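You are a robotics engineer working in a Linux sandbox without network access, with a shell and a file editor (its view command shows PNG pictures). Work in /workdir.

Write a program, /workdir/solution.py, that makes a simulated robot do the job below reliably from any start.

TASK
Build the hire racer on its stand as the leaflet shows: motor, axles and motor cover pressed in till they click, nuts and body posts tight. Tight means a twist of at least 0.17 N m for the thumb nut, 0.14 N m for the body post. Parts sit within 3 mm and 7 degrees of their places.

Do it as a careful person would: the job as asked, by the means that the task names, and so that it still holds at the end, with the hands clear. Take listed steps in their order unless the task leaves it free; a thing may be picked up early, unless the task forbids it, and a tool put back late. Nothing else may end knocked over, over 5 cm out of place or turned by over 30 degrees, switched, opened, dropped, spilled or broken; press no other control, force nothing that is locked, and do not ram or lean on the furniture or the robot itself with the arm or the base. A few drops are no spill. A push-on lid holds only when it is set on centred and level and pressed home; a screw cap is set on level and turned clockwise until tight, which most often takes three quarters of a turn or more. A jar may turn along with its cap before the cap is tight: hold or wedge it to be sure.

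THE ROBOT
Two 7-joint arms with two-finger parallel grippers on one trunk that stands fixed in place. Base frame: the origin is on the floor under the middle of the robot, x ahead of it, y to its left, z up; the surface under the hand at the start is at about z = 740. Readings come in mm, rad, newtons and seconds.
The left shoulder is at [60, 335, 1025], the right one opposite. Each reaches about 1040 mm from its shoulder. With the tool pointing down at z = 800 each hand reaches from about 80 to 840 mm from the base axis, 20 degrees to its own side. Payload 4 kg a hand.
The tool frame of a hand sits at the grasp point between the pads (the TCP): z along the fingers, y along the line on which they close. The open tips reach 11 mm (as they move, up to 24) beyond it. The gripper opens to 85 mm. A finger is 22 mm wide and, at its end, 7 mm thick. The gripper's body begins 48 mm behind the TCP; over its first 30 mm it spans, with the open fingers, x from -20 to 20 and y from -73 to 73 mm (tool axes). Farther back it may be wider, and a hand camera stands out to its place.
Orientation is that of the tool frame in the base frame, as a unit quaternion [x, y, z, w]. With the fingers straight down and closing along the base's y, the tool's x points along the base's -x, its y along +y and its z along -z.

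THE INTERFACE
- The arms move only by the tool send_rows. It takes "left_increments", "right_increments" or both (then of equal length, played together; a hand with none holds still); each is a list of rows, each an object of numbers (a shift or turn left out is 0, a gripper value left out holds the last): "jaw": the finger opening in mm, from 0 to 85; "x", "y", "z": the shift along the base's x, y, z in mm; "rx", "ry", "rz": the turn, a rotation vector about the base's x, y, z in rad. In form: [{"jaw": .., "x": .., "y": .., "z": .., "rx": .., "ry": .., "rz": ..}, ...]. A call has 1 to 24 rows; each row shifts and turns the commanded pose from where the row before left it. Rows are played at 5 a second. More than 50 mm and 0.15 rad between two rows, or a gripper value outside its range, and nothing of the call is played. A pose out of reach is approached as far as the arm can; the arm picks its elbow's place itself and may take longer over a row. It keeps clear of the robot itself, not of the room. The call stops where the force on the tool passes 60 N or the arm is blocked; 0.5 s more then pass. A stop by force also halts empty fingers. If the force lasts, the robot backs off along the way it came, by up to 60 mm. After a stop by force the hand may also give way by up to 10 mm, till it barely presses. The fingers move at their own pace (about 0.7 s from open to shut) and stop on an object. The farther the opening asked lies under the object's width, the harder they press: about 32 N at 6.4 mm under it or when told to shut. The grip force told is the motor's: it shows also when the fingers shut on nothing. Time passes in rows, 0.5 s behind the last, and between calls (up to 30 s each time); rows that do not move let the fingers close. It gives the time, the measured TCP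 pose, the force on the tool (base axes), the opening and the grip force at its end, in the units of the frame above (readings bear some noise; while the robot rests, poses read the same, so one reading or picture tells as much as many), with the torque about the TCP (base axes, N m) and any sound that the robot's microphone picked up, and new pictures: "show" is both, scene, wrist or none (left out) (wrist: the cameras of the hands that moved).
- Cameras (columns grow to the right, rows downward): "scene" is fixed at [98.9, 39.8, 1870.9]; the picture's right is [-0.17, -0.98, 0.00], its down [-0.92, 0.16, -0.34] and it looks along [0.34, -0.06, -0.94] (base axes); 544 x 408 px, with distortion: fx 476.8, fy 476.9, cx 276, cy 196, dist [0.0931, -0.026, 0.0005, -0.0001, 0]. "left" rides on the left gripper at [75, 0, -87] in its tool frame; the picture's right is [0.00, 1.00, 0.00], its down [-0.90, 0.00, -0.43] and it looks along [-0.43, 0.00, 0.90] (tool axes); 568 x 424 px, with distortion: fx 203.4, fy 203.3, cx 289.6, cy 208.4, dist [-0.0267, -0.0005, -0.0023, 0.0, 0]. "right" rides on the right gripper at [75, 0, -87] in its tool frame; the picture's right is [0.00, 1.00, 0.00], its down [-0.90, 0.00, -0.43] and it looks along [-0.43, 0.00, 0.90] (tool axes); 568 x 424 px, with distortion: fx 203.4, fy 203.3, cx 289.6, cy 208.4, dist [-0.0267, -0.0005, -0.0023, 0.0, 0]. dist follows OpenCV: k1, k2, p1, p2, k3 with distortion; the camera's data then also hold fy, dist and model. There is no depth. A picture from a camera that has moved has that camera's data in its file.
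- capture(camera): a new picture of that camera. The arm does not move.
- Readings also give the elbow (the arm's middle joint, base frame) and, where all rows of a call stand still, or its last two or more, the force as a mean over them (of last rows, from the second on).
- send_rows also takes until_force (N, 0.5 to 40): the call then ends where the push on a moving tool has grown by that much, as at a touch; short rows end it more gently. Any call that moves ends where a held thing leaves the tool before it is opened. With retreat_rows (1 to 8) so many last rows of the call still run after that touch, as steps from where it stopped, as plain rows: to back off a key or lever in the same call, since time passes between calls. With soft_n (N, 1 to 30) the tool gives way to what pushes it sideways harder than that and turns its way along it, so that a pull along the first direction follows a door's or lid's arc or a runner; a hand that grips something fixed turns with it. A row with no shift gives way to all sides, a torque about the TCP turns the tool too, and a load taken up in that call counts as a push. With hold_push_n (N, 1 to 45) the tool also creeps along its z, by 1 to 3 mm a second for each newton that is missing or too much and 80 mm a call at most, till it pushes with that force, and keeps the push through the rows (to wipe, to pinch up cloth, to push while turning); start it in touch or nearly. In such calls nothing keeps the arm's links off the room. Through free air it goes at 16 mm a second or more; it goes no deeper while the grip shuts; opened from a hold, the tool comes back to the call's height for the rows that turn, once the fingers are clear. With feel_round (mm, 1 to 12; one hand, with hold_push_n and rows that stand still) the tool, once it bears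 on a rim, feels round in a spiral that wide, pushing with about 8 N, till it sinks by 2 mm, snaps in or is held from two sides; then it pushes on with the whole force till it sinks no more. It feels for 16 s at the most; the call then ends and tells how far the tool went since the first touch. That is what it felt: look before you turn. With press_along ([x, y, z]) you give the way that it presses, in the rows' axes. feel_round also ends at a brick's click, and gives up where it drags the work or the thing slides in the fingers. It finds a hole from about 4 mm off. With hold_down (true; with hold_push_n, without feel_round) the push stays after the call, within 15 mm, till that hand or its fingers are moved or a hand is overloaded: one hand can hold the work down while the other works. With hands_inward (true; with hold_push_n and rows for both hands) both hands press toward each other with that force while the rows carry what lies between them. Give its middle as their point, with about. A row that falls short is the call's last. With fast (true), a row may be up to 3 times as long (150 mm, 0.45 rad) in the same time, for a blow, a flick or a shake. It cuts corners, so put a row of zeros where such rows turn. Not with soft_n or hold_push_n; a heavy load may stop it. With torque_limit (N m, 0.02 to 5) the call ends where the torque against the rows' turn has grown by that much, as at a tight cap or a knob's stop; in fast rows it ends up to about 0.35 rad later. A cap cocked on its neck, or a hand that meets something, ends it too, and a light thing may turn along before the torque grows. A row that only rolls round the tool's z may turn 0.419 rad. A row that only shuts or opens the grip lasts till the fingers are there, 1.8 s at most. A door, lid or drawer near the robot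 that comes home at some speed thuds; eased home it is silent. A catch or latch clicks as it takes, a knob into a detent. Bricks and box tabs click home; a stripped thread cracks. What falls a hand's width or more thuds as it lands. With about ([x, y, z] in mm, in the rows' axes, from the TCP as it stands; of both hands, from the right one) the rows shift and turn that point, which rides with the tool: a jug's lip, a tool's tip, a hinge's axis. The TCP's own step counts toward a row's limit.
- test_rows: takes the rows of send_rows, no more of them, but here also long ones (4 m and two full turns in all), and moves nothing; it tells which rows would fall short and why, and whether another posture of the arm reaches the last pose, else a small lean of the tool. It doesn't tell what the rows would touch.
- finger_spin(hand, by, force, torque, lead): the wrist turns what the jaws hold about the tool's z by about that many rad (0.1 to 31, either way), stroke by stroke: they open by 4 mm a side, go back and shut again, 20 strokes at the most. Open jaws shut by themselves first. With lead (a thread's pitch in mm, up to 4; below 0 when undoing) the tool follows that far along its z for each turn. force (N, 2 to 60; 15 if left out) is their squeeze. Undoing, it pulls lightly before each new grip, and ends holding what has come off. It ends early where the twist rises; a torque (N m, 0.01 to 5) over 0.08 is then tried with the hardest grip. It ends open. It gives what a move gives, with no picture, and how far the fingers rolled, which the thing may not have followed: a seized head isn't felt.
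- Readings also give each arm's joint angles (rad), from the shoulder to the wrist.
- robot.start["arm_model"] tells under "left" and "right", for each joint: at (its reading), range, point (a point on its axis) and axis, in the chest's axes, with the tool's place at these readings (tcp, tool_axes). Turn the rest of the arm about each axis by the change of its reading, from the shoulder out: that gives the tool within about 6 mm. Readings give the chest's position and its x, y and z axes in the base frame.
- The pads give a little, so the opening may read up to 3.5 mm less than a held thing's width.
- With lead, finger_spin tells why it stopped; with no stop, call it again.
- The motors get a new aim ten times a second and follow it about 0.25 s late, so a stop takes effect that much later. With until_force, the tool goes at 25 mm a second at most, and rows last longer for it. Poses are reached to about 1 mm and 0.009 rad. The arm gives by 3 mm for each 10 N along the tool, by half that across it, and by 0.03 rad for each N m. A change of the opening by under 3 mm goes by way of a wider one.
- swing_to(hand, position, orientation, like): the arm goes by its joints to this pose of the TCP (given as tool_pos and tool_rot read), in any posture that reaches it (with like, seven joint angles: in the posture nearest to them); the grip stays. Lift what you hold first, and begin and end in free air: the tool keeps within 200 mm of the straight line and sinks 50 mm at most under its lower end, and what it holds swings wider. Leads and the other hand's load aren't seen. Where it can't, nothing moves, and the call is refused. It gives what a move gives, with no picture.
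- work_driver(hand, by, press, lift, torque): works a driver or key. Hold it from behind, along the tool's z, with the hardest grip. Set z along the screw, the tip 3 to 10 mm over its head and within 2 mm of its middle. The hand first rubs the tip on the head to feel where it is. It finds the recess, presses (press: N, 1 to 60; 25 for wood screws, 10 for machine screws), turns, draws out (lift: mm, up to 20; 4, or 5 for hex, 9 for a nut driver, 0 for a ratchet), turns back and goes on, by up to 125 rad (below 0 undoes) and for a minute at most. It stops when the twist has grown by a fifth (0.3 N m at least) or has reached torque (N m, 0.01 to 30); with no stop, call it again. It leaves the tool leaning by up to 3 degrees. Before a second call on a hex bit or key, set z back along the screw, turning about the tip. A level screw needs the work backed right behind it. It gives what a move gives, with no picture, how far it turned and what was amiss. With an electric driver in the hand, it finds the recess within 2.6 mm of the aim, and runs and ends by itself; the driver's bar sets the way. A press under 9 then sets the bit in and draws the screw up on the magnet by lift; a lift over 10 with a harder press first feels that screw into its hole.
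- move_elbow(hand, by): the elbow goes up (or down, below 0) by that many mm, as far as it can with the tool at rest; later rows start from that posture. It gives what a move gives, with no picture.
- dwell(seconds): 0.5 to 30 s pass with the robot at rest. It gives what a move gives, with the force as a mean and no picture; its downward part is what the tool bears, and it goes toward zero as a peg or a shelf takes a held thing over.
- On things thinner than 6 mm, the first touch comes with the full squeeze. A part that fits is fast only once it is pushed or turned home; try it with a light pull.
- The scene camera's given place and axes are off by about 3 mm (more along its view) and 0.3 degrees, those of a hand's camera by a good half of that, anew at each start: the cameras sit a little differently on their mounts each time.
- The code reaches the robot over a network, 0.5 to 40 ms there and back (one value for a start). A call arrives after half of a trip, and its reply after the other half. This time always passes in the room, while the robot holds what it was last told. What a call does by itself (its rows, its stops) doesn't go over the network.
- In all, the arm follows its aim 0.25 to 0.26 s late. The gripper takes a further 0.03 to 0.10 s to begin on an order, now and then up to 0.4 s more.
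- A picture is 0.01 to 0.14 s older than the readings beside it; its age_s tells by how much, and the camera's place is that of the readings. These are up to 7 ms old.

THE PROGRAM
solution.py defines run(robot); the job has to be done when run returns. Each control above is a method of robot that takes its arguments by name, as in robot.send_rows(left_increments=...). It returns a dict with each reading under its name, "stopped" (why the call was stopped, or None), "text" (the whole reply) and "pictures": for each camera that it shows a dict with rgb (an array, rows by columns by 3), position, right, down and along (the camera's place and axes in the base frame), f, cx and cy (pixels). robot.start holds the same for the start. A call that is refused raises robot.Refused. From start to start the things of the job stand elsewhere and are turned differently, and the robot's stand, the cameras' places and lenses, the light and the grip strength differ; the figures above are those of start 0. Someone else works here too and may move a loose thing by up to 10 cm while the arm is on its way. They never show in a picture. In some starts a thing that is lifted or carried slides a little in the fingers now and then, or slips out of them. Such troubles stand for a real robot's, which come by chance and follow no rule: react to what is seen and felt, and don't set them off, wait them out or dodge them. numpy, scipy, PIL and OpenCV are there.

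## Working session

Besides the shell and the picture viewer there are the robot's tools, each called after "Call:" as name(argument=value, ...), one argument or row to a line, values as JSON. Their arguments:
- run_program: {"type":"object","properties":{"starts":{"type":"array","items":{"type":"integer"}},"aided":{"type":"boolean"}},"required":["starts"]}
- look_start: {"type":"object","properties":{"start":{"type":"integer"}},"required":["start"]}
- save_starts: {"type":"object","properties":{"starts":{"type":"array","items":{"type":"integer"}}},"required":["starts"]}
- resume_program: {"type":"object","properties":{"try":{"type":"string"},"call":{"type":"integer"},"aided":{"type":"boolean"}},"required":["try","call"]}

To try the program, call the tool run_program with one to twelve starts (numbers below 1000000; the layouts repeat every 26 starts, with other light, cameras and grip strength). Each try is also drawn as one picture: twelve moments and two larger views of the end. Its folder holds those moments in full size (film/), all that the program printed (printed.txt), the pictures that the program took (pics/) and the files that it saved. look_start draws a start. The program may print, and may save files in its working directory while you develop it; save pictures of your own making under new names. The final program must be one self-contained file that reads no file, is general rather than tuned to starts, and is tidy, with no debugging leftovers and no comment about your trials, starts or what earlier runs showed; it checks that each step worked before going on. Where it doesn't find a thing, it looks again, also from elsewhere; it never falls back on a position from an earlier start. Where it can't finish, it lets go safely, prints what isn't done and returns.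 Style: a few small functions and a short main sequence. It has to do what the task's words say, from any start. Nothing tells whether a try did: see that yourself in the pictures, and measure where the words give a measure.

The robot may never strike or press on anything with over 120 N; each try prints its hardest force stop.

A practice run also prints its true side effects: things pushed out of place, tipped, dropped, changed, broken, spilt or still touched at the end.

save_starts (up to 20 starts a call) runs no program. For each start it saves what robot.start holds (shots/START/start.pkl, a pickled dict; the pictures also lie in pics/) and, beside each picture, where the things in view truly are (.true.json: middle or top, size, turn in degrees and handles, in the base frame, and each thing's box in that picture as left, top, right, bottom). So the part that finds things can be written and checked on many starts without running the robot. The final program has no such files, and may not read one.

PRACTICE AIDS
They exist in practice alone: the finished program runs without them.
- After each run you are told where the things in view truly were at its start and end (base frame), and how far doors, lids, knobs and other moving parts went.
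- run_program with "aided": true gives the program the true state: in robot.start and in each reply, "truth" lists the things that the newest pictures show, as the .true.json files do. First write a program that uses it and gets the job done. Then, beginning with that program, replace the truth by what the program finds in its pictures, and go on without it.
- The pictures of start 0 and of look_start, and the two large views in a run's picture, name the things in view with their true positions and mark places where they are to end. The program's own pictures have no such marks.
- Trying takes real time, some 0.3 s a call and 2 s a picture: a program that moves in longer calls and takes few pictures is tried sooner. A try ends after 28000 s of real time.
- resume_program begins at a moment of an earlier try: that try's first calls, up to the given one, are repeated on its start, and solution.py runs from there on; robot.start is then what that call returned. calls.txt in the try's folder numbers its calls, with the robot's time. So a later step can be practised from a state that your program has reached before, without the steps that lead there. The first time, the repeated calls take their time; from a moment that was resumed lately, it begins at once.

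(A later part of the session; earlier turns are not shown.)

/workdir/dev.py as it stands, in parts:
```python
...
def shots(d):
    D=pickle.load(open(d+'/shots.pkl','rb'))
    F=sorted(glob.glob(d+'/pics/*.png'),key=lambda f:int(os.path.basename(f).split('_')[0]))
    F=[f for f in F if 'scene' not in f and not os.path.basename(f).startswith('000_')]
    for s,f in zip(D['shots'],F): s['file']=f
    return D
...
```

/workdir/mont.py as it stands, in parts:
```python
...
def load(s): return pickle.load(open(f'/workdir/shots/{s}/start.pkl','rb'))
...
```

Call:
run_program(
  starts=[122,123,124,126],
  aided=true,
)

```text
start 122: the program ran to its end; ended at 506 s after 332 calls; force stops 0; side effects: none; picture: runs/022_start122/film.png
truly, at the start (base frame, mm): short battery middle [501.0, 214.0, 752.0], turned -73.0 degrees; steering servo middle [636.0, 66.0, 756.0], turned -177.0 degrees; speed controller middle [613.0, 243.0, 750.0], turned 70.0 degrees; radio receiver middle [419.0, 90.0, 748.0], turned 88.0 degrees; lap transponder middle [589.0, 185.0, 747.0], turned 121.0 degrees; battery brace middle [348.0, 76.0, 747.0], turned 89.0 degrees; foam bumper middle [586.0, 400.0, 750.0], turned 156.0 degrees; aerial tube middle [623.0, -318.0, 803.0], turned -79.0 degrees; electric motor middle [433.0, -353.0, 758.0], turned -107.0 degrees; rear axle middle [438.0, -445.0, 768.0], turned -89.0 degrees; front axle middle [356.0, -114.0, 766.0], turned 5.0 degrees; motor cover middle [532.0, -324.0, 748.0], turned -90.0 degrees; thumb nut middle [617.0, -194.0, 747.0], turned -36.0 degrees; thumb nut middle [575.0, -265.0, 747.0], turned 172.0 degrees; body post middle [656.0, -243.0, 771.0], turned -39.0 degrees; body post middle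 [460.0, -278.0, 771.0], turned 128.0 degrees
truly, at the end (base frame, mm): short battery middle [501.0, 214.0, 752.0], turned -73.0 degrees; steering servo middle [636.0, 66.0, 756.0], turned -177.0 degrees; speed controller middle [613.0, 243.0, 750.0], turned 70.0 degrees; radio receiver middle [419.0, 90.0, 748.0], turned 88.0 degrees; lap transponder middle [589.0, 185.0, 747.0], turned 121.0 degrees; battery brace middle [348.0, 76.0, 747.0], turned 89.0 degrees; foam bumper middle [522.0, 100.0, 783.0], turned 179.0 degrees; aerial tube middle [623.0, -318.0, 803.0], turned -79.0 degrees; electric motor middle [433.0, -353.0, 758.0], turned -107.0 degrees; rear axle middle [438.0, -445.0, 768.0], turned -89.0 degrees; front axle middle [356.0, -114.0, 766.0], turned 5.0 degrees; motor cover middle [532.0, -324.0, 748.0], turned -90.0 degrees; thumb nut middle [617.0, -194.0, 747.0], turned -36.0 degrees; thumb nut middle [575.0, -265.0, 747.0], turned 172.0 degrees; body post middle [551.0, 97.0, 824.0], turned -151.0 degrees; body post middle [491.0, 98.0, 824.0], turned 44.0 degrees

start 123: the program ran to its end; ended at 688 s after 390 calls; force stops 0; side effects: none; picture: runs/022_start123/film.png
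truly, at the start (base frame, mm): short battery middle [363.0, 470.0, 752.0], turned -171.0 degrees; steering servo middle [572.0, 193.0, 756.0], turned -11.0 degrees; speed controller middle [516.0, 268.0, 750.0], turned 46.0 degrees; radio receiver middle [654.0, 250.0, 748.0], turned -61.0 degrees; lap transponder middle [369.0, 366.0, 747.0], turned 71.0 degrees; battery brace middle [331.0, 141.0, 747.0], turned -47.0 degrees; foam bumper middle [603.0, 402.0, 750.0], turned -112.0 degrees; aerial tube middle [559.0, -193.0, 803.0], turned -90.0 degrees; electric motor middle [351.0, -252.0, 758.0], turned -99.0 degrees; rear axle middle [410.0, -333.0, 768.0], turned -88.0 degrees; front axle middle [306.0, -87.0, 766.0], turned -6.0 degrees; motor cover middle [557.0, -469.0, 748.0], turned -35.0 degrees; thumb nut middle [632.0, -372.0, 747.0], turned 1.0 degrees; thumb nut middle [491.0, -211.0, 747.0], turned -20.0 degrees; body post middle [394.0, -166.0, 771.0], turned 71.0 degrees; body post middle [608.0, -130.0, 771.0], turned 86.0 degrees
truly, at the end (base frame, mm): short battery middle [469.0, -1.0, 785.0], turned -91.0 degrees; steering servo middle [572.0, 193.0, 756.0], turned -11.0 degrees; speed controller middle [516.0, 268.0, 750.0], turned 46.0 degrees; radio receiver middle [654.0, 250.0, 748.0], turned -61.0 degrees; lap transponder middle [369.0, 366.0, 747.0], turned 71.0 degrees; battery brace middle [469.0, -1.0, 805.0], turned -1.0 degrees; foam bumper middle [603.0, 402.0, 750.0], turned -112.0 degrees; aerial tube middle [559.0, -193.0, 803.0], turned -90.0 degrees; electric motor middle [351.0, -252.0, 758.0], turned -99.0 degrees; rear axle middle [410.0, -333.0, 768.0], turned -88.0 degrees; front axle middle [306.0, -87.0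, 766.0], turned -6.0 degrees; motor cover middle [557.0, -469.0, 748.0], turned -35.0 degrees; thumb nut middle [529.0, -1.0, 809.0], turned -93.0 degrees; thumb nut middle [410.0, 0.0, 809.0], turned -157.0 degrees; body post middle [394.0, -166.0, 771.0], turned 71.0 degrees; body post middle [608.0, -130.0, 771.0], turned 86.0 degrees
the fingers missed the battery brace; trying again

start 124: the program ran to its end; ended at 682 s after 358 calls; force stops 0; side effects: none; picture: runs/022_start124/film.png
truly, at the start (base frame, mm): short battery middle [372.0, 209.0, 752.0], turned -86.0 degrees; steering servo middle [415.0, 341.0, 756.0], turned 144.0 degrees; speed controller middle [596.0, 535.0, 750.0], turned -16.0 degrees; radio receiver middle [512.0, 489.0, 748.0], turned -150.0 degrees; lap transponder middle [382.0, 99.0, 747.0], turned -141.0 degrees; battery brace middle [638.0, -11.0, 747.0], turned 105.0 degrees; foam bumper middle [578.0, 396.0, 750.0], turned -93.0 degrees; aerial tube middle [592.0, -201.0, 803.0], turned -86.0 degrees; electric motor middle [467.0, -249.0, 758.0], turned -73.0 degrees; rear axle middle [442.0, -347.0, 768.0], turned -93.0 degrees; front axle middle [357.0, -52.0, 766.0], turned 4.0 degrees; motor cover middle [488.0, -463.0, 748.0], turned 122.0 degrees; thumb nut middle [431.0, -107.0, 747.0], turned 101.0 degrees; thumb nut middle [361.0, -280.0, 747.0], turned 97.0 degrees; body post middle [641.0, -225.0, 771.0], turned 108.0 degrees; body post middle [423.0, -161.0, 771.0], turned -75.0 degrees
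truly, at the end (base frame, mm): short battery middle [519.0, -1.0, 785.0], turned -91.0 degrees; steering servo middle [415.0, 341.0, 756.0], turned 144.0 degrees; speed controller middle [596.0, 535.0, 750.0], turned -16.0 degrees; radio receiver middle [512.0, 489.0, 748.0], turned -150.0 degrees; lap transponder middle [382.0, 99.0, 747.0], turned -141.0 degrees; battery brace middle [520.0, -1.0, 805.0], turned 179.0 degrees; foam bumper middle [578.0, 396.0, 750.0], turned -93.0 degrees; aerial tube middle [592.0, -201.0, 803.0], turned -86.0 degrees; electric motor middle [467.0, -249.0, 758.0], turned -73.0 degrees; rear axle middle [442.0, -347.0, 768.0], turned -93.0 degrees; front axle middle [357.0, -52.0, 766.0], turned 4.0 degrees; motor cover middle [488.0, -463.0, 748.0], turned 122.0 degrees; thumb nut middle [460.0, 0.0, 809.0], turned -46.0 degrees; thumb nut middle [579.0, -1.0, 809.0], turned -68.0 degrees; body post middle [641.0, -225.0, 771.0], turned 108.0 degrees; body post middle [423.0, -161.0, 771.0], turned -75.0 degrees

start 126: the program ran to its end; ended at 498 s after 343 calls; force stops 0; side effects: none; picture: runs/022_start126/film.png
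truly, at the start (base frame, mm): short battery middle [430.0, 457.0, 752.0], turned -11.0 degrees; steering servo middle [285.0, 384.0, 756.0], turned 10.0 degrees; speed controller middle [436.0, 181.0, 750.0], turned 178.0 degrees; radio receiver middle [308.0, 50.0, 748.0], turned 86.0 degrees; lap transponder middle [518.0, 227.0, 747.0], turned 170.0 degrees; battery brace middle [315.0, 207.0, 747.0], turned 15.0 degrees; foam bumper middle [572.0, 279.0, 750.0], turned -91.0 degrees; aerial tube middle [528.0, -334.0, 803.0], turned -96.0 degrees; electric motor middle [354.0, -266.0, 758.0], turned -64.0 degrees; rear axle middle [352.0, -420.0, 768.0], turned -62.0 degrees; front axle middle [277.0, -100.0, 766.0], turned -19.0 degrees; motor cover middle [529.0, -81.0, 748.0], turned -162.0 degrees; thumb nut middle [612.0, -497.0, 747.0], turned 41.0 degrees; thumb nut middle [505.0, -243.0, 747.0], turned -134.0 degrees; body post middle [578.0, -199.0, 771.0], turned 74.0 degrees; body post middle [641.0, -266.0, 771.0], turned -11.0 degrees
truly, at the end (base frame, mm): short battery middle [430.0, 457.0, 752.0], turned -11.0 degrees; steering servo middle [285.0, 384.0, 756.0], turned 10.0 degrees; speed controller middle [436.0, 181.0, 750.0], turned 178.0 degrees; radio receiver middle [308.0, 50.0, 748.0], turned 86.0 degrees; lap transponder middle [518.0, 227.0, 747.0], turned 170.0 degrees; battery brace middle [315.0, 207.0, 747.0], turned 15.0 degrees; foam bumper middle [421.0, 101.0, 783.0], turned 179.0 degrees; aerial tube middle [528.0, -334.0, 803.0], turned -96.0 degrees; electric motor middle [354.0, -266.0, 758.0], turned -64.0 degrees; rear axle middle [352.0, -420.0, 768.0], turned -62.0 degrees; front axle middle [277.0, -100.0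, 766.0], turned -19.0 degrees; motor cover middle [529.0, -81.0, 748.0], turned -162.0 degrees; thumb nut middle [612.0, -497.0, 747.0], turned 41.0 degrees; thumb nut middle [505.0, -243.0, 747.0], turned -134.0 degrees; body post middle [391.0, 98.0, 824.0], turned 14.0 degrees; body post middle [451.0, 97.0, 824.0], turned -89.0 degrees
```

```bash
cd /workdir; for s in 122 126 123 124; do echo == $s; grep -E "^CURVE|finger_spin|heard|Trace|Error" runs/022_start$s/log.txt | sed 's/.*finger_spin.*fingers rolled/spin/; s/CURVE \(thumb\|body\) //; s/step //; s/.*heard/heard/' | cut -c1-110; done > v/c.txt; split -n l/1 v/c.txt /dev/null 2>/dev/null; awk '/^==/{k++} {a[k]=a[k] "\n" $0} END{for(i=1;i<=k;i++) print a[i] > "v/c" i ".txt"}' v/c.txt; paste v/c1.txt v/c2.txt | cut -c1-200 | column -t -s$'\t' | cut -c1-170; paste v/c3.txt v/c4.txt | column -t -s$'\t' | cut -c1-170; grep -m1 -o " g=[0-9.]*" <(grep "torque_limit': 0.1" runs/022_start12[2346]/log.txt)
```

```text
 g=41.0bash: column: command not found
bash: column: command not found
```

```bash
cd /workdir && paste v/c1.txt v/c2.txt | expand -t 60 | cut -c1-170; paste v/c3.txt v/c4.txt | expand -t 60| cut -c1-170; for s in 122 126 123 124; do grep "torque_limit': 0.1}" runs/022_start$s/log.txt | tail -1 | grep -o " g=[0-9.]*"; done
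```

```text
                                                            
== 122                                                      == 126
spin: 0.209 | strokes: 2 | stopped: the twist at the wrist rose to the torque asked for                                 spin: 0.035 | strokes: 2 | stopped: the twist at t
post L=0.08 0.04 hand 0.1 true 1 z 824.0 stop               post L=0.08 0.04 hand 1.1 true 1 z 824.0 stop
post L=0.08 0.04 hand 0.4 true 0 z 824.0 stop               post L=0.08 0.04 hand 0.8 true 1 z 824.0 stop
post L=0.1 0.04 hand 1.1 true 1 z 824.0 stop                post L=0.1 0.04 hand 0.9 true 1 z 824.0 stop
post L=0.1 0.04 hand 1.1 true 1 z 824.0 stop                post L=0.1 0.04 hand 1.2 true 1 z 824.0 stop
post L=0.12 0.04 hand 1.6 true 1 z 824.0 stop               post L=0.12 0.04 hand 3.2 true 3 z 824.0 stop
post L=0.12 0.04 hand 1.2 true 2 z 824.0 stop               post L=0.12 0.04 hand 1.3 true 2 z 824.0 stop
post L=0.14 0.04 hand 2.9 true 2 z 824.0 stop               post L=0.14 0.04 hand 1.1 true 1 z 824.0 stop
post L=0.16 0.04 hand 1.6 true 2 z 824.0 stop               post L=0.16 0.04 hand 1.4 true 1 z 824.0 stop
post L=0.16 0.04 hand 1.6 true 0 z 824.0 stop               post L=0.16 0.04 hand 0.9 true 1 z 824.0 stop
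post L=0.19 0.04 hand 1.3 true 2 z 824.0 stop               post L=0.19 0.04 hand 1.2 true 1 z 824.0 stop
post L=0.19 0.04 hand 1.5 true 1 z 824.0 stop               post L=0.19 0.04 hand 1.4 true 2 z 824.0 stop
post L=0.19 0.04 hand 1.2 true 1 z 824.0 stop               post L=0.19 0.04 hand 1.5 true 1 z 824.0 stop
post L=0.14 0.04 hand 1.0 true 0 z 824.0 stop               post L=0.14 0.04 hand 0.9 true 1 z 824.0 stop
post L=0.22 0.04 hand 1.4 true 2 z 824.0 stop               post L=0.22 0.04 hand 1.0 true 1 z 824.0 stop
post L=0.25 0.04 hand 1.3 true 1 z 824.0 stop               post L=0.25 0.04 hand 1.3 true 1 z 824.0 stop
post L=0.1 0.02 hand 0.4 true 0 z 824.0 stop                post L=0.1 0.02 hand 0.6 true 1 z 824.0 stop
post L=0.12 0.02 hand 0.3 true 0 z 824.0 stop               post L=0.12 0.02 hand 0.7 true 1 z 824.0 stop
post L=0.14 0.02 hand 1.1 true 0 z 824.0 stop               post L=0.14 0.02 hand 0.8 true 1 z 824.0 stop
post L=0.16 0.02 hand 0.9 true 0 z 824.0 stop               post L=0.16 0.02 hand 0.6 true 1 z 824.0 stop
post L=0.18 0.02 hand 0.9 true 0 z 824.0 stop               post L=0.18 0.02 hand 0.5 true 0 z 824.0 stop
post L=0.2 0.02 hand 0.9 true 0 z 824.0 stop                post L=0.2 0.02 hand 0.5 true 1 z 824.0 stop
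post L=0.22 0.02 hand 13.5 true 1 z 824.0 stop              post L=0.22 0.02 hand 0.6 true 1 z 824.0 stop
post L=0.25 0.02 hand 5.6 true 2 z 824.0 stop               post L=0.25 0.02 hand 0.6 true 1 z 824.0 stop
post L=0.28 0.02 hand 0.8 true 0 z 824.0 stop               post L=0.28 0.02 hand 0.5 true 1 z 824.0 stop
post L=0.31 0.02 hand 0.5 true 1 z 824.0 stop               post L=0.31 0.02 hand 1.0 true 1 z 824.0 stop
post L=0.35 0.02 hand 1.1 true 0 z 824.0 stop               post L=0.35 0.02 hand 1.1 true 1 z 824.0 stop
post L=0.4 0.02 hand 26.5 true 3 z 824.0 NO STOP            post L=0.4 0.02 hand 2.1 true 2 z 824.0 stop
post L=0.45 0.02 hand 26.5 true 3 z 824.0 NO STOP           post L=0.45 0.02 hand 26.7 true 4 z 824.0 NO STOP
post L=0.5 0.02 hand 27.2 true 1 z 824.0 NO STOP            post L=0.5 0.02 hand 26.5 true 4 z 824.0 NO STOP
post L=0.6 0.02 hand 27.1 true 1 z 824.0 NO STOP            post L=0.6 0.02 hand 27.0 true 1 z 824.0 NO STOP
                                                            
== 123                                                      == 124
spin: 0.698 | strokes: 3 | stopped: the twist at the wrist rose to the torque asked for                                 spin: 0.733 | strokes: 3 | stopped: the twist at t
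nut L=0.08 0.04 hand 53.7 true 54 z 809.0 NO STOP           nut L=0.08 0.04 hand 53.9 true 54 z 809.0 NO STOP
nut L=0.08 0.04 hand 45.8 true 46 z 809.0 stop              nut L=0.08 0.04 hand 53.7 true 53 z 809.0 NO STOP
nut L=0.1 0.04 hand 1.5 true 1 z 809.0 stop                 nut L=0.1 0.04 hand 37.1 true 21 z 809.0 stop
nut L=0.1 0.04 hand 2.0 true 2 z 809.0 stop                 nut L=0.1 0.04 hand 0.9 true 1 z 809.0 stop
nut L=0.12 0.04 hand 2.4 true 3 z 809.0 stop                nut L=0.12 0.04 hand 1.1 true 1 z 809.0 stop
nut L=0.12 0.04 hand 1.8 true 1 z 809.0 stop                nut L=0.12 0.04 hand 1.6 true 2 z 809.0 stop
nut L=0.14 0.04 hand 3.6 true 4 z 809.0 stop                nut L=0.14 0.04 hand 2.0 true 2 z 809.0 stop
nut L=0.16 0.04 hand 6.8 true 7 z 809.0 stop                nut L=0.16 0.04 hand 4.2 true 4 z 809.0 stop
nut L=0.18 0.04 hand 5.7 true 6 z 809.0 stop                nut L=0.18 0.04 hand 6.2 true 5 z 809.0 stop
nut L=0.18 0.04 hand 2.4 true 3 z 809.0 stop                nut L=0.18 0.04 hand 1.5 true 2 z 809.0 stop
nut L=0.2 0.04 hand 2.9 true 4 z 809.0 stop                 nut L=0.2 0.04 hand 4.4 true 3 z 809.0 stop
nut L=0.22 0.04 hand 2.9 true 4 z 809.0 stop                nut L=0.22 0.04 hand 5.5 true 6 z 809.0 stop
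nut L=0.22 0.04 hand 1.3 true 3 z 809.0 stop                nut L=0.22 0.04 hand 3.2 true 3 z 809.0 stop
nut L=0.22 0.04 hand 0.8 true 3 z 809.0 stop                nut L=0.22 0.04 hand 4.4 true 3 z 809.0 stop
nut L=0.17 0.04 hand 0.6 true 2 z 809.0 stop                nut L=0.17 0.04 hand 0.6 true 2 z 809.0 stop
nut L=0.25 0.04 hand 1.7 true 2 z 809.0 stop                nut L=0.25 0.04 hand 2.5 true 1 z 809.0 stop
nut L=0.28 0.04 hand 2.8 true 2 z 809.0 stop                nut L=0.28 0.04 hand 53.7 true 2 z 809.0 NO STOP
nut L=0.1 0.02 hand 27.0 true 26 z 809.0 NO STOP            nut L=0.1 0.02 hand 26.7 true 26 z 809.0 NO STOP
nut L=0.13 0.02 hand 26.9 true 18 z 809.0 NO STOP           nut L=0.13 0.02 hand 27.0 true 24 z 809.0 NO STOP
nut L=0.15 0.02 hand 26.8 true 24 z 809.0 NO STOP           nut L=0.15 0.02 hand 27.0 true 15 z 809.0 NO STOP
nut L=0.17 0.02 hand 14.6 true 14 z 809.0 stop              nut L=0.17 0.02 hand 26.6 true 24 z 809.0 NO STOP
nut L=0.19 0.02 hand 0.4 true 1 z 809.0 stop                nut L=0.19 0.02 hand 26.8 true 2 z 809.0 NO STOP
nut L=0.21 0.02 hand 1.2 true 1 z 809.0 stop                nut L=0.21 0.02 hand 5.3 true 1 z 809.0 stop
nut L=0.23 0.02 hand 1.6 true 1 z 809.0 stop                nut L=0.23 0.02 hand 0.9 true 1 z 809.0 stop
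nut L=0.25 0.02 hand 6.0 true 6 z 809.0 stop                nut L=0.25 0.02 hand 26.9 true 4 z 809.0 NO STOP
nut L=0.28 0.02 hand 6.0 true 4 z 809.0 stop                nut L=0.28 0.02 hand 26.7 true 1 z 809.0 NO STOP
nut L=0.31 0.02 hand 26.9 true 8 z 809.0 NO STOP            nut L=0.31 0.02 hand 27.0 true 1 z 809.0 NO STOP
nut L=0.35 0.02 hand 26.7 true 3 z 809.0 NO STOP            nut L=0.35 0.02 hand 26.6 true 2 z 809.0 NO STOP
nut L=0.4 0.02 hand 26.6 true 1 z 809.0 NO STOP             nut L=0.4 0.02 hand 27.0 true 1 z 809.0 NO STOP
nut L=0.45 0.02 hand 26.7 true 1 z 809.0 NO STOP            nut L=0.45 0.02 hand 26.6 true 1 z 809.0 NO STOP
nut L=0.5 0.02 hand 27.3 true 2 z 809.0 NO STOP             nut L=0.5 0.02 hand 26.8 true 1 z 809.0 NO STOP
nut L=0.6 0.02 hand 26.8 true 1 z 809.0 NO STOP             nut L=0.6 0.02 hand 26.8 true 1 z 809.0 NO STOP
nut L=0.7 0.02 hand 27.0 true 1 z 809.0 NO STOP             nut L=0.7 0.02 hand 26.9 true 1 z 809.0 NO STOP
 g=41.5
 g=41.2
 g=25.2
 g=23.9
```

```bash
cd /workdir && for s in 123 124 122; do echo == $s; awk '/^CURVE/{print l, "|", $0; l=""; f=1} f&&/^    \. /{match($0,/M=\[[^]]*\]/); m=substr($0,RSTART,RLENGTH); n=split(m,p," "); match($0,/ w=[0-9.]*/); l=l " Mz=" p[n] substr($0,RSTART,RLENGTH)}' runs/022_start$s/log.txt | grep -A1 "NO STOP" | grep -v "^--" | sed 's/CURVE \(thumb\|body\) //; s/step //; s/\]//g' | awk '{ if (length($0)>130) print "...", substr($0,length($0)-120); else print }'; done
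```

```text
== 123
 | nut L=0.08 0.04 hand 53.7 true 54 z 809.0 NO STOP
 Mz=-0.03 w=24.0 Mz=-0.02 w=24.0 | nut L=0.08 0.04 hand 45.8 true 46 z 809.0 stop
... 0.02 w=36.6 Mz=0.0 w=24.0 Mz=-0.04 w=24.0 Mz=0.1 w=24.0 Mz=0.01 w=24.0 | nut L=0.1 0.02 hand 27.0 true 26 z 809.0 NO STOP
 Mz=0.03 w=23.3 Mz=0.04 w=23.3 | nut L=0.13 0.02 hand 26.9 true 18 z 809.0 NO STOP
 Mz=0.1 w=23.3 Mz=0.1 w=23.3 | nut L=0.15 0.02 hand 26.8 true 24 z 809.0 NO STOP
 Mz=-0.04 w=23.3 Mz=0.0 w=23.3 | nut L=0.17 0.02 hand 14.6 true 14 z 809.0 stop
 Mz=0.08 w=23.8 Mz=0.04 w=23.8 | nut L=0.31 0.02 hand 26.9 true 8 z 809.0 NO STOP
 Mz=0.12 w=24.2 Mz=0.06 w=24.2 | nut L=0.35 0.02 hand 26.7 true 3 z 809.0 NO STOP
 Mz=0.2 w=24.2 Mz=0.11 w=24.2 | nut L=0.4 0.02 hand 26.6 true 1 z 809.0 NO STOP
 Mz=0.27 w=23.4 Mz=0.15 w=23.4 | nut L=0.45 0.02 hand 26.7 true 1 z 809.0 NO STOP
 Mz=0.21 w=23.4 Mz=0.17 w=23.4 | nut L=0.5 0.02 hand 27.3 true 2 z 809.0 NO STOP
 Mz=0.18 w=23.1 Mz=0.1 w=23.1 | nut L=0.6 0.02 hand 26.8 true 1 z 809.0 NO STOP
 Mz=-0.01 w=33.5 Mz=0.01 w=33.5 Mz=0.02 w=23.6 Mz=0.06 w=23.7 Mz=0.09 w=23.7 | nut L=0.7 0.02 hand 27.0 true 1 z 809.0 NO STOP
== 124
 | nut L=0.08 0.04 hand 53.9 true 54 z 809.0 NO STOP
 Mz=0.08 w=24.0 Mz=0.01 w=24.0 | nut L=0.08 0.04 hand 53.7 true 53 z 809.0 NO STOP
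 Mz=-0.13 w=23.4 Mz=-0.06 w=23.4 | nut L=0.1 0.04 hand 37.1 true 21 z 809.0 stop
 Mz=-0.05 w=23.6 Mz=-0.04 w=23.6 | nut L=0.28 0.04 hand 53.7 true 2 z 809.0 NO STOP
... 1 w=35.8 Mz=-0.05 w=23.9 Mz=0.02 w=23.9 Mz=0.02 w=23.9 Mz=-0.01 w=23.9 | nut L=0.1 0.02 hand 26.7 true 26 z 809.0 NO STOP
 Mz=0.07 w=23.9 Mz=0.06 w=23.9 | nut L=0.13 0.02 hand 27.0 true 24 z 809.0 NO STOP
 Mz=0.1 w=23.7 Mz=0.09 w=23.7 | nut L=0.15 0.02 hand 27.0 true 15 z 809.0 NO STOP
 Mz=0.14 w=23.6 Mz=0.08 w=23.6 | nut L=0.17 0.02 hand 26.6 true 24 z 809.0 NO STOP
 Mz=0.06 w=23.6 Mz=0.0 w=23.6 | nut L=0.19 0.02 hand 26.8 true 2 z 809.0 NO STOP
 Mz=-0.02 w=23.4 Mz=-0.02 w=23.4 | nut L=0.21 0.02 hand 5.3 true 1 z 809.0 stop
 Mz=-0.03 w=23.4 Mz=-0.06 w=23.4 | nut L=0.25 0.02 hand 26.9 true 4 z 809.0 NO STOP
 Mz=0.06 w=23.4 Mz=0.04 w=23.4 | nut L=0.28 0.02 hand 26.7 true 1 z 809.0 NO STOP
 Mz=0.09 w=24.3 Mz=0.11 w=24.3 | nut L=0.31 0.02 hand 27.0 true 1 z 809.0 NO STOP
 Mz=0.12 w=24.3 Mz=0.1 w=24.3 | nut L=0.35 0.02 hand 26.6 true 2 z 809.0 NO STOP
 Mz=0.16 w=23.5 Mz=0.11 w=23.5 | nut L=0.4 0.02 hand 27.0 true 1 z 809.0 NO STOP
 Mz=0.05 w=32.5 Mz=0.01 w=32.5 Mz=0.08 w=23.5 Mz=0.1 w=23.2 Mz=0.02 w=23.2 | nut L=0.45 0.02 hand 26.6 true 1 z 809.0 NO STOP
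 Mz=0.01 w=23.6 Mz=-0.02 w=23.6 | nut L=0.5 0.02 hand 26.8 true 1 z 809.0 NO STOP
 Mz=0.02 w=23.6 Mz=-0.01 w=23.6 | nut L=0.6 0.02 hand 26.8 true 1 z 809.0 NO STOP
 Mz=0.05 w=23.7 Mz=0.01 w=23.7 | nut L=0.7 0.02 hand 26.9 true 1 z 809.0 NO STOP
== 122
 Mz=0.14 w=19.6 Mz=0.11 w=19.6 | post L=0.4 0.02 hand 26.5 true 3 z 824.0 NO STOP
 Mz=0.22 w=19.8 Mz=0.26 w=19.8 | post L=0.45 0.02 hand 26.5 true 3 z 824.0 NO STOP
 Mz=0.35 w=19.6 Mz=0.25 w=19.6 | post L=0.5 0.02 hand 27.2 true 1 z 824.0 NO STOP
 Mz=0.16 w=19.6 Mz=0.14 w=19.6 | post L=0.6 0.02 hand 27.1 true 1 z 824.0 NO STOP
```

```bash
cd /workdir && cat > t11.py <<'EOF'
import pickle,sys
for run in sys.argv[1:]:
    D=pickle.load(open(f'runs/{run}/shots.pkl','rb')); last=None; print('==',run)
    for s in D['shots']:
        T=s['truth']; T=T.get('things',[]) if isinstance(T,dict) else T
        n=sorted([(t['centre'][0],t['yaw'],t['centre'][2],t['tilt']) for t in T if t['name']=='thumb nut' and 805<t['centre'][2]<816])
        br=[(t['centre'][2],t['tilt'],t['foot_top_z']) for t in T if t['name']=='battery brace']
        row=[x[1:] for x in n]
        if n and row!=last: print(s['call'],round(s['t']),s['tag'][:9],row,br); last=row
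EOF
python3 t11.py 021_start117 021_start118 021_start121 | cut -c1-150; python3 t11.py 022_start123 | awk 'NR<9 || (NR>20 && NR<28)' | cut -c1-150
```

```text
== 021_start117
398 556 10 thumb  [(-45.0, 811.0, 0)] [(805.0, 0, [798.0, 812.0])]
441 638 11 thumb  [(-44.0, 811.0, 0), (40.0, 811.0, 0)] [(805.0, 0, [798.0, 812.0])]
465 715 12 thumb  [(-45.0, 811.0, 0), (-132.0, 809.0, 0)] [(806.0, 1, [798.0, 814.0])]
489 790 13 thumb  [(15.0, 809.0, 0), (-132.0, 809.0, 0)] [(805.0, 0, [798.0, 812.0])]
510 849 14 thumb  [(15.0, 809.0, 0), (136.0, 809.0, 0)] [(805.0, 0, [798.0, 812.0])]
564 917 16 bumper [(15.0, 809.0, 0), (135.0, 809.0, 0)] [(805.0, 0, [798.0, 812.0])]
681 1165 19 body p [(15.0, 809.0, 0), (136.0, 809.0, 0)] [(805.0, 0, [798.0, 812.0])]
== 021_start118
443 655 10 thumb  [(92.0, 811.0, 0)] [(805.0, 0, [798.0, 812.0])]
512 766 11 thumb  [(92.0, 811.0, 0), (28.0, 811.0, 0)] [(805.0, 0, [798.0, 812.0])]
536 849 12 thumb  [(92.0, 811.0, 0), (-120.0, 809.0, 0)] [(806.0, 1, [798.0, 814.0])]
558 924 13 thumb  [(173.0, 809.0, 0), (-120.0, 809.0, 0)] [(805.0, 0, [798.0, 812.0])]
576 977 14 thumb  [(172.0, 809.0, 0), (147.0, 809.0, 0)] [(805.0, 0, [798.0, 812.0])]
694 1179 18 body p [(173.0, 809.0, 0), (147.0, 809.0, 0)] [(805.0, 0, [798.0, 812.0])]
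== 021_start121
445 698 10 thumb  [(136.0, 811.0, 0)] [(805.0, 0, [798.0, 812.0])]
494 788 11 thumb  [(136.0, 811.0, 0), (-10.0, 811.0, 0)] [(805.0, 0, [798.0, 812.0])]
521 870 12 thumb  [(136.0, 812.0, 0), (38.0, 808.0, 0)] [(806.0, 2, [797.0, 815.0])]
552 1020 13 thumb  [(-117.0, 809.0, 0), (38.0, 809.0, 0)] [(805.0, 0, [798.0, 812.0])]
576 1094 14 thumb  [(-118.0, 809.0, 0), (38.0, 809.0, 0)] [(805.0, 0, [798.0, 812.0])]
678 1248 17 body p [(-117.0, 809.0, 0), (38.0, 809.0, 0)] [(805.0, 0, [798.0, 812.0])]
751 1379 19 body p [(-117.0, 809.0, 0), (39.0, 809.0, 0)] [(805.0, 0, [798.0, 812.0])]
778 1437 20 body p [(-117.0, 809.0, 0), (38.0, 809.0, 0)] [(805.0, 0, [798.0, 812.0])]
== 022_start123
178 291  [(114.0, 811.0, 0)] [(805.0, 0, [798.0, 812.0])]
228 386  [(115.0, 811.0, 0), (-138.0, 811.0, 0)] [(805.0, 0, [798.0, 812.0])]
250 465  [(115.0, 811.0, 0), (20.0, 809.0, 0)] [(806.0, 1, [798.0, 814.0])]
278 525  [(-10.0, 809.0, 0), (19.0, 809.0, 0)] [(805.0, 0, [798.0, 812.0])]
281 531  [(-64.0, 809.0, 0), (19.0, 809.0, 0)] [(805.0, 0, [798.0, 812.0])]
284 539  [(-110.0, 809.0, 0), (19.0, 809.0, 0)] [(805.0, 0, [798.0, 812.0])]
287 541  [(-111.0, 809.0, 0), (19.0, 809.0, 0)] [(805.0, 0, [798.0, 812.0])]
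326 568  [(-155.0, 809.0, 0), (19.0, 809.0, 0)] [(805.0, 0, [798.0, 812.0])]
329 570  [(-157.0, 809.0, 0), (19.0, 809.0, 0)] [(805.0, 0, [798.0, 812.0])]
340 590  [(-157.0, 809.0, 0), (-7.0, 809.0, 0)] [(805.0, 0, [798.0, 812.0])]
343 599  [(-157.0, 809.0, 0), (-25.0, 809.0, 0)] [(805.0, 0, [798.0, 812.0])]
346 609  [(-157.0, 809.0, 0), (-49.0, 809.0, 0)] [(805.0, 0, [798.0, 812.0])]
349 616  [(-157.0, 809.0, 0), (-63.0, 809.0, 0)] [(805.0, 0, [798.0, 812.0])]
352 618  [(-157.0, 809.0, 0), (-64.0, 809.0, 0)] [(805.0, 0, [798.0, 812.0])]
```

```bash
cd /workdir && awk '/^STEP 12/{f=1} /^STEP 15/{f=0} f' runs/021_start121/log.txt | grep -E "^STEP|finger_spin|torque_limit|is_seated" | sed "s/'//g; s/torque_limit/tl/; s/; the commanded.*//; s/^ *\. //; s/{by: 4 force: 15 torque: 0.[0-9]* lead: 0.8}//; s/\[0 0 0 0\]//; s/: the torque grew by the amount asked//; s/  */ /g" | cut -c1-260; echo; grep -B14 -A3 "TROUBLE" runs/022_start123/log.txt | grep -v "^    l" | sed 's/ M=\[[^]]*\]//' | cut -c1-200
```

```text
STEP 12 tighten thumb nut t=788 call 494 cpu 188
502 t=808 r 14r [0 0 -0.7 -5.6] {tl: 0.08} -> [529.8 50.6 831.9 59.0 0.2] F=[-3.0 -0.2 0.5] M=[-0.03 0.02 -0.03] w=23.6 g=3.5 q7=-2.19 
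508 t=822 r 14r [0 0 -0.7 -5.6] {tl: 0.08} -> [529.1 48.6 832.3 59.1 0.5] F=[-1.9 -0.2 0.6] M=[0.0 0.06 -0.02] w=24.1 g=3.8 q7=-2.27 
514 t=836 r 14r [0 0 -0.7 -5.6] {tl: 0.08} -> [529.6 48.7 832.4 58.5 0.5] F=[-3.5 -2.1 0.8] M=[-0.02 0.06 0.0] w=23.6 g=4.4 q7=-2.24 
516 t=861 r finger_spin -> [530.1 49.7 831.7 172.4 0.5] F=[0.3 0.6 -0.4] M=[-0.01 0.02 -0.02] w=36.3 g=0.0 q7=-0.54 fingers rolled: 1.658 | strokes: 3 | stopped: the twist at the wrist rose to the torque asked for
 is_seated (0.1s): True seat err=[-0.4 0.0 1.0] yaw 0.0 truetilt 0
STEP 13 tighten thumb nut t=870 call 521 cpu 188
529 t=888 r 14r [0 0 -0.7 -5.6] {tl: 0.08} -> [410.3 51.5 833.4 66.9 0.2] F=[-0.7 -1.2 0.1] M=[-0.08 0.02 0.01] w=23.5 g=4.6 q7=-2.03 
535 t=904 r 14r [0 0 -0.7 -5.6] {tl: 0.08} -> [410.5 51.0 833.2 67.0 0.1] F=[-1.2 0.0 1.5] M=[-0.03 0.03 -0.03] w=23.5 g=3.0 q7=-2.00 
539 t=920 r 14r [0 0 -0.7 -5.6] {tl: 0.08} -> [410.4 50.6 832.7 67.0 0.4] F=[-2.6 -0.6 1.5] M=[-0.02 0.05 0.02] w=24.1 g=5.1 q7=-2.06 
541 t=950 r finger_spin -> [411.0 50.4 831.2 -161.5 0.5] F=[0.0 -1.0 0.0] M=[0.0 0.01 0.0] w=35.8 g=0.0 q7=-0.24 fingers rolled: 3.997 | strokes: 3
544 t=981 r finger_spin -> [410.1 49.9 831.4 151.0 0.2] F=[0.6 -0.2 -0.4] M=[0.01 0.0 -0.02] w=35.8 g=0.1 q7=-1.09 fingers rolled: 3.997 | strokes: 3
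547 t=1016 r finger_spin -> [409.8 50.4 830.8 166.6 0.0] F=[-0.1 -0.4 0.2] M=[0.01 0.0 -0.02] w=36.3 g=0.2 q7=-0.91 fingers rolled: 2.88 | strokes: 4 | stopped: the twist at the wrist rose to the torque asked for
 is_seated (0.1s): True seat err=[-0.4 0.0 0.0] yaw 0.0 truetilt 0
STEP 14 tighten thumb nut t=1020 call 552 cpu 188
560 t=1040 r 14r [0 0 -0.7 -5.6] {tl: 0.08} -> [529.9 50.5 833.6 58.6 0.2] F=[-1.0 -0.7 1.7] M=[-0.03 0.02 -0.05] w=23.5 g=5.3 q7=-2.23 
564 t=1053 r 14r [0 0 -0.7 -5.6] {tl: 0.08} -> [529.3 50.0 833.0 58.9 0.0] F=[-0.3 -1.9 1.0] M=[-0.03 0.05 -0.04] w=23.7 g=5.1 q7=-2.28 
568 t=1062 r 14r [0 0 -0.7 -5.6] {tl: 0.08} -> [528.3 49.7 831.1 -17.8 0.5] F=[-0.3 -0.5 0.4] M=[0.01 0.04 -0.02] w=24.1 g=4.2 q7=1.86 stopped in row 3 (right hand): the held thing left the tool
571 t=1087 r finger_spin -> [528.6 49.5 831.0 -101.2 0.1] F=[-0.1 0.4 0.2] M=[0.01 0.0 0.01] w=36.9 g=0.2 q7=0.59 fingers rolled: 1.344 | strokes: 4 | stopped: the twist at the wrist rose to the torque asked for
 is_seated (0.1s): True seat err=[0.6 0.0 0.0] yaw 0.0 truetilt 0
```

```bash
cd /workdir && grep -n "\[0.0\]" runs/022_start123/log.txt | head -4 | cut -c1-150; n=$(grep -n "\[0.0\]" runs/022_start123/log.txt | sed -n 2p | cut -d: -f1); sed -n "$((n-12)),$((n+22))p" runs/022_start123/log.txt | sed 's/ M=\[[^]]*\]//; s/: the force on.*//' | cut -c1-170; python3 - <<'EOF'
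import pickle
D=pickle.load(open('runs/022_start123/shots.pkl','rb'))
for s in D['shots']:
    if 75<s['call']<125:
        T=s['truth']; T=T.get('things',[]) if isinstance(T,dict) else T
        print(s['call'],s['t'],[(t['centre'],t['yaw']) for t in T if t['name']=='battery brace'])
EOF
```

```text
69:    . 69 t=129 l 1r [0 0 0 0] [0.0]  -> [362.7 470.3 771.3 98.9 0.2] F=[1.1 0.4 0.6] M=[-0.02 0.03 -0.01] w=46.6 g=25.8 q7=2.03 
96:    . 96 t=159 l 1r [0 0 0 0] [0.0]  -> [332.0 140.3 771.0 132.9 0.3] F=[-0.6 1.2 -0.7] M=[0.01 0.02 0.02] w=0.0 g=20.6 q7=0.65 
119:    . 119 t=189 l 1r [0 0 0 0] [0.0]  -> [337.8 206.1 770.1 123.7 0.4] F=[-0.1 1.1 0.6] M=[0.0 -0.03 0.04] w=12.1 g=25.8 q7=1.21 
145:    . 145 t=221 l 1r [0 0 0 0] [0.0]  -> [492.1 -211.0 769.2 15.3 0.3] F=[0.2 0.0 -0.6] M=[0.01 0.0 0.0] w=23.8 g=26.1 q7=2.04 
    . 84 t=149 l 2r [-61.1 -20.6 18.2 -0.0]   -> [408.8 -21.7 870.3 180.0 0.2] F=[-0.7 0.2 -0.1] w=53.6 g=0.1 q7=-0.41 
    . 85 t=150 l 2r [0 0 0.0 0]   -> [408.7 -21.5 869.4 180.0 0.4] F=[0.4 -0.5 -0.4] w=53.6 g=0.1 q7=-0.41 
    look 20 call 86
    . 87 t=152 l 7r [-132.9 193.0 -35.0 -0.82] [28.0]  -> [273.4 173.3 834.0 132.8 0.1] F=[-0.8 0.2 -0.5] w=28.5 g=0.1 q7=0.49 
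    . 88 t=152 l 1r [2.5 -2.0 0.5 -0.0]   -> [275.8 170.5 835.0 133.0 0.1] F=[0.0 1.0 0.7] w=28.5 g=0.0 q7=0.48 
    . 89 t=153 l 2r [0 0 0.0 0]   -> [275.9 170.4 835.0 133.0 0.0] F=[0.0 0.3 -0.7] w=28.5 g=0.0 q7=0.48 
    look 21 call 90
    . 91 t=154 l 2r [63.4 -9.1 4.7 -0.0]   -> [340.3 162.1 840.4 133.0 0.2] F=[-0.7 0.1 -0.3] w=28.5 g=0.0 q7=0.59 
    . 92 t=155 l 2r [0 0 0.0 0]   -> [340.4 162.2 840.4 133.0 0.2] F=[-0.2 -0.3 0.0] w=28.5 g=0.0 q7=0.59 
    look 22 call 93
    . 94 t=156 l 2r [-9.0 -21.6 -40.9 -0.0] [28.0]  -> [332.3 139.4 797.9 132.9 0.3] F=[-0.2 -1.2 0.4] w=28.5 g=0.0 q7=0.60 
    . 95 t=158 l 6r [-0.5 0.6 -29.2 0.0]  {'until_force': 5} -> [332.1 140.2 770.9 132.9 0.2] F=[0.3 -0.5 -0.4] w=28.5 g=0.1 q7=0.64 
    . 96 t=159 l 1r [0 0 0 0] [0.0]  -> [332.0 140.3 771.0 132.9 0.3] F=[-0.6 1.2 -0.7] w=0.0 g=20.6 q7=0.65 
    . 97 t=160 l 1r [0 0 0 0] [16.0]  -> [332.0 140.3 771.0 132.9 0.3] F=[0.0 0.1 0.1] w=15.8 g=0.0 q7=0.65 
    . 98 t=161 l 4r [0.3 0.1 51.0 -0.0]   -> [330.3 140.3 823.3 133.0 0.4] F=[0.1 -0.7 -0.8] w=15.8 g=0.0 q7=0.55 
    . 99 t=163 l 1r [0.0 0.0 0.0 0.0] [85.0]  -> [330.6 140.2 822.4 132.8 0.4] F=[-0.1 0.2 -0.2] w=85.2 g=0.1 q7=0.55 
    . 100 t=167 l 17r [0.9 0.3 87.2 2.2]   -> [334.0 139.7 908.0 -101.1 0.2] F=[0.5 -0.8 0.5] w=85.2 g=0.0 q7=-1.40 
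    . 101 t=168 l 1r [-2.7 0.8 2.0 0.0]   -> [331.3 141.4 909.7 -101.2 0.2] F=[0.2 0.9 0.4] w=85.2 g=0.0 q7=-1.41 
    . 102 t=168 l 2r [0 0 0.0 0]   -> [331.4 141.3 909.6 -101.2 0.1] F=[0.5 -0.3 -0.2] w=85.2 g=0.1 q7=-1.41 
    look 23 call 103
    . 104 t=172 l 15r [0.0 -0.4 0.1 -2.0]   -> [329.9 141.0 910.2 144.5 0.3] F=[-0.3 0.6 -0.3] w=85.2 g=0.1 q7=0.26 
    . 105 t=173 l 2r [0 0 0.0 0]   -> [330.2 140.9 910.1 144.5 0.3] F=[0.2 0.4 0.3] w=85.2 g=0.0 q7=0.26 
    look 24 call 106
    . 107 t=176 l 15r [1.4 -0.5 -0.2 -2.0]   -> [332.0 140.6 910.3 29.7 0.3] F=[0.0 0.0 0.0] w=85.2 g=0.1 q7=2.09 
    . 108 t=177 l 2r [0 0 0.0 0]   -> [331.9 140.5 910.2 29.8 0.3] F=[0.5 0.8 0.1] w=85.2 g=0.1 q7=2.09 
    look 25 call 109
    . 110 t=181 l 13r [-45.3 103.9 -75.8 1.64] [28.0]  -> [287.2 245.2 833.9 123.9 0.3] F=[-0.8 0.8 -1.2] w=28.1 g=0.0 q7=1.08 
    . 111 t=182 l 2r [0 0 0.0 0]   -> [287.4 244.7 834.1 123.7 0.3] F=[0.4 0.1 -0.2] w=28.1 g=0.0 q7=1.08 
    look 26 call 112
    . 113 t=183 l 2r [60.5 -20.1 5.6 -0.0]   -> [346.3 223.7 839.1 123.7 0.3] F=[-0.7 0.0 0.6] w=28.1 g=0.1 q7=1.07 
    . 114 t=184 l 2r [0 0 0.0 0]   -> [346.2 223.9 839.3 123.7 0.3] F=[0.5 -0.1 -0.1] w=28.1 g=0.1 q7=1.07 
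    look 27 call 115
    . 116 t=185 l 1r [-9.6 -17.8 -39.6 0.0] [28.0]  -> [337.3 205.8 801.3 123.7 0.1] F=[-0.4 0.5 -0.4] w=28.1 g=0.0 q7=1.12 
    . 117 t=187 l 7r [-0.3 0.0 -30.9 0.0]  {'until_force': 5} -> [338.5 207.3 769.1 123.7 0.2] F=[0.2 0.3 -0.7] w=28.1 g=0.1 q7=1.20 
    . 118 t=188 l 1r [-0.6 -0.5 0.1 0.0]   -> [337.8 206.1 770.2 123.7 0.1] F=[-0.7 -0.9 -0.3] w=28.1 g=0.1 q7=1.20 
77 139.0 [([331.0, 141.0, 747.0], -47.0)]
86 149.6 [([331.0, 141.0, 747.0], -47.0)]
90 153.4 [([331.0, 141.0, 747.0], -47.0)]
93 155.3 [([331.0, 141.0, 747.0], -47.0)]
103 168.4 [([336.0, 206.0, 747.0], -56.0)]
106 172.9 [([336.0, 206.0, 747.0], -56.0)]
109 177.4 [([336.0, 206.0, 747.0], -56.0)]
112 182.0 [([336.0, 206.0, 747.0], -56.0)]
115 184.1 [([336.0, 206.0, 747.0], -56.0)]
121 189.8 [([337.0, 207.0, 747.0], -56.0)]
```

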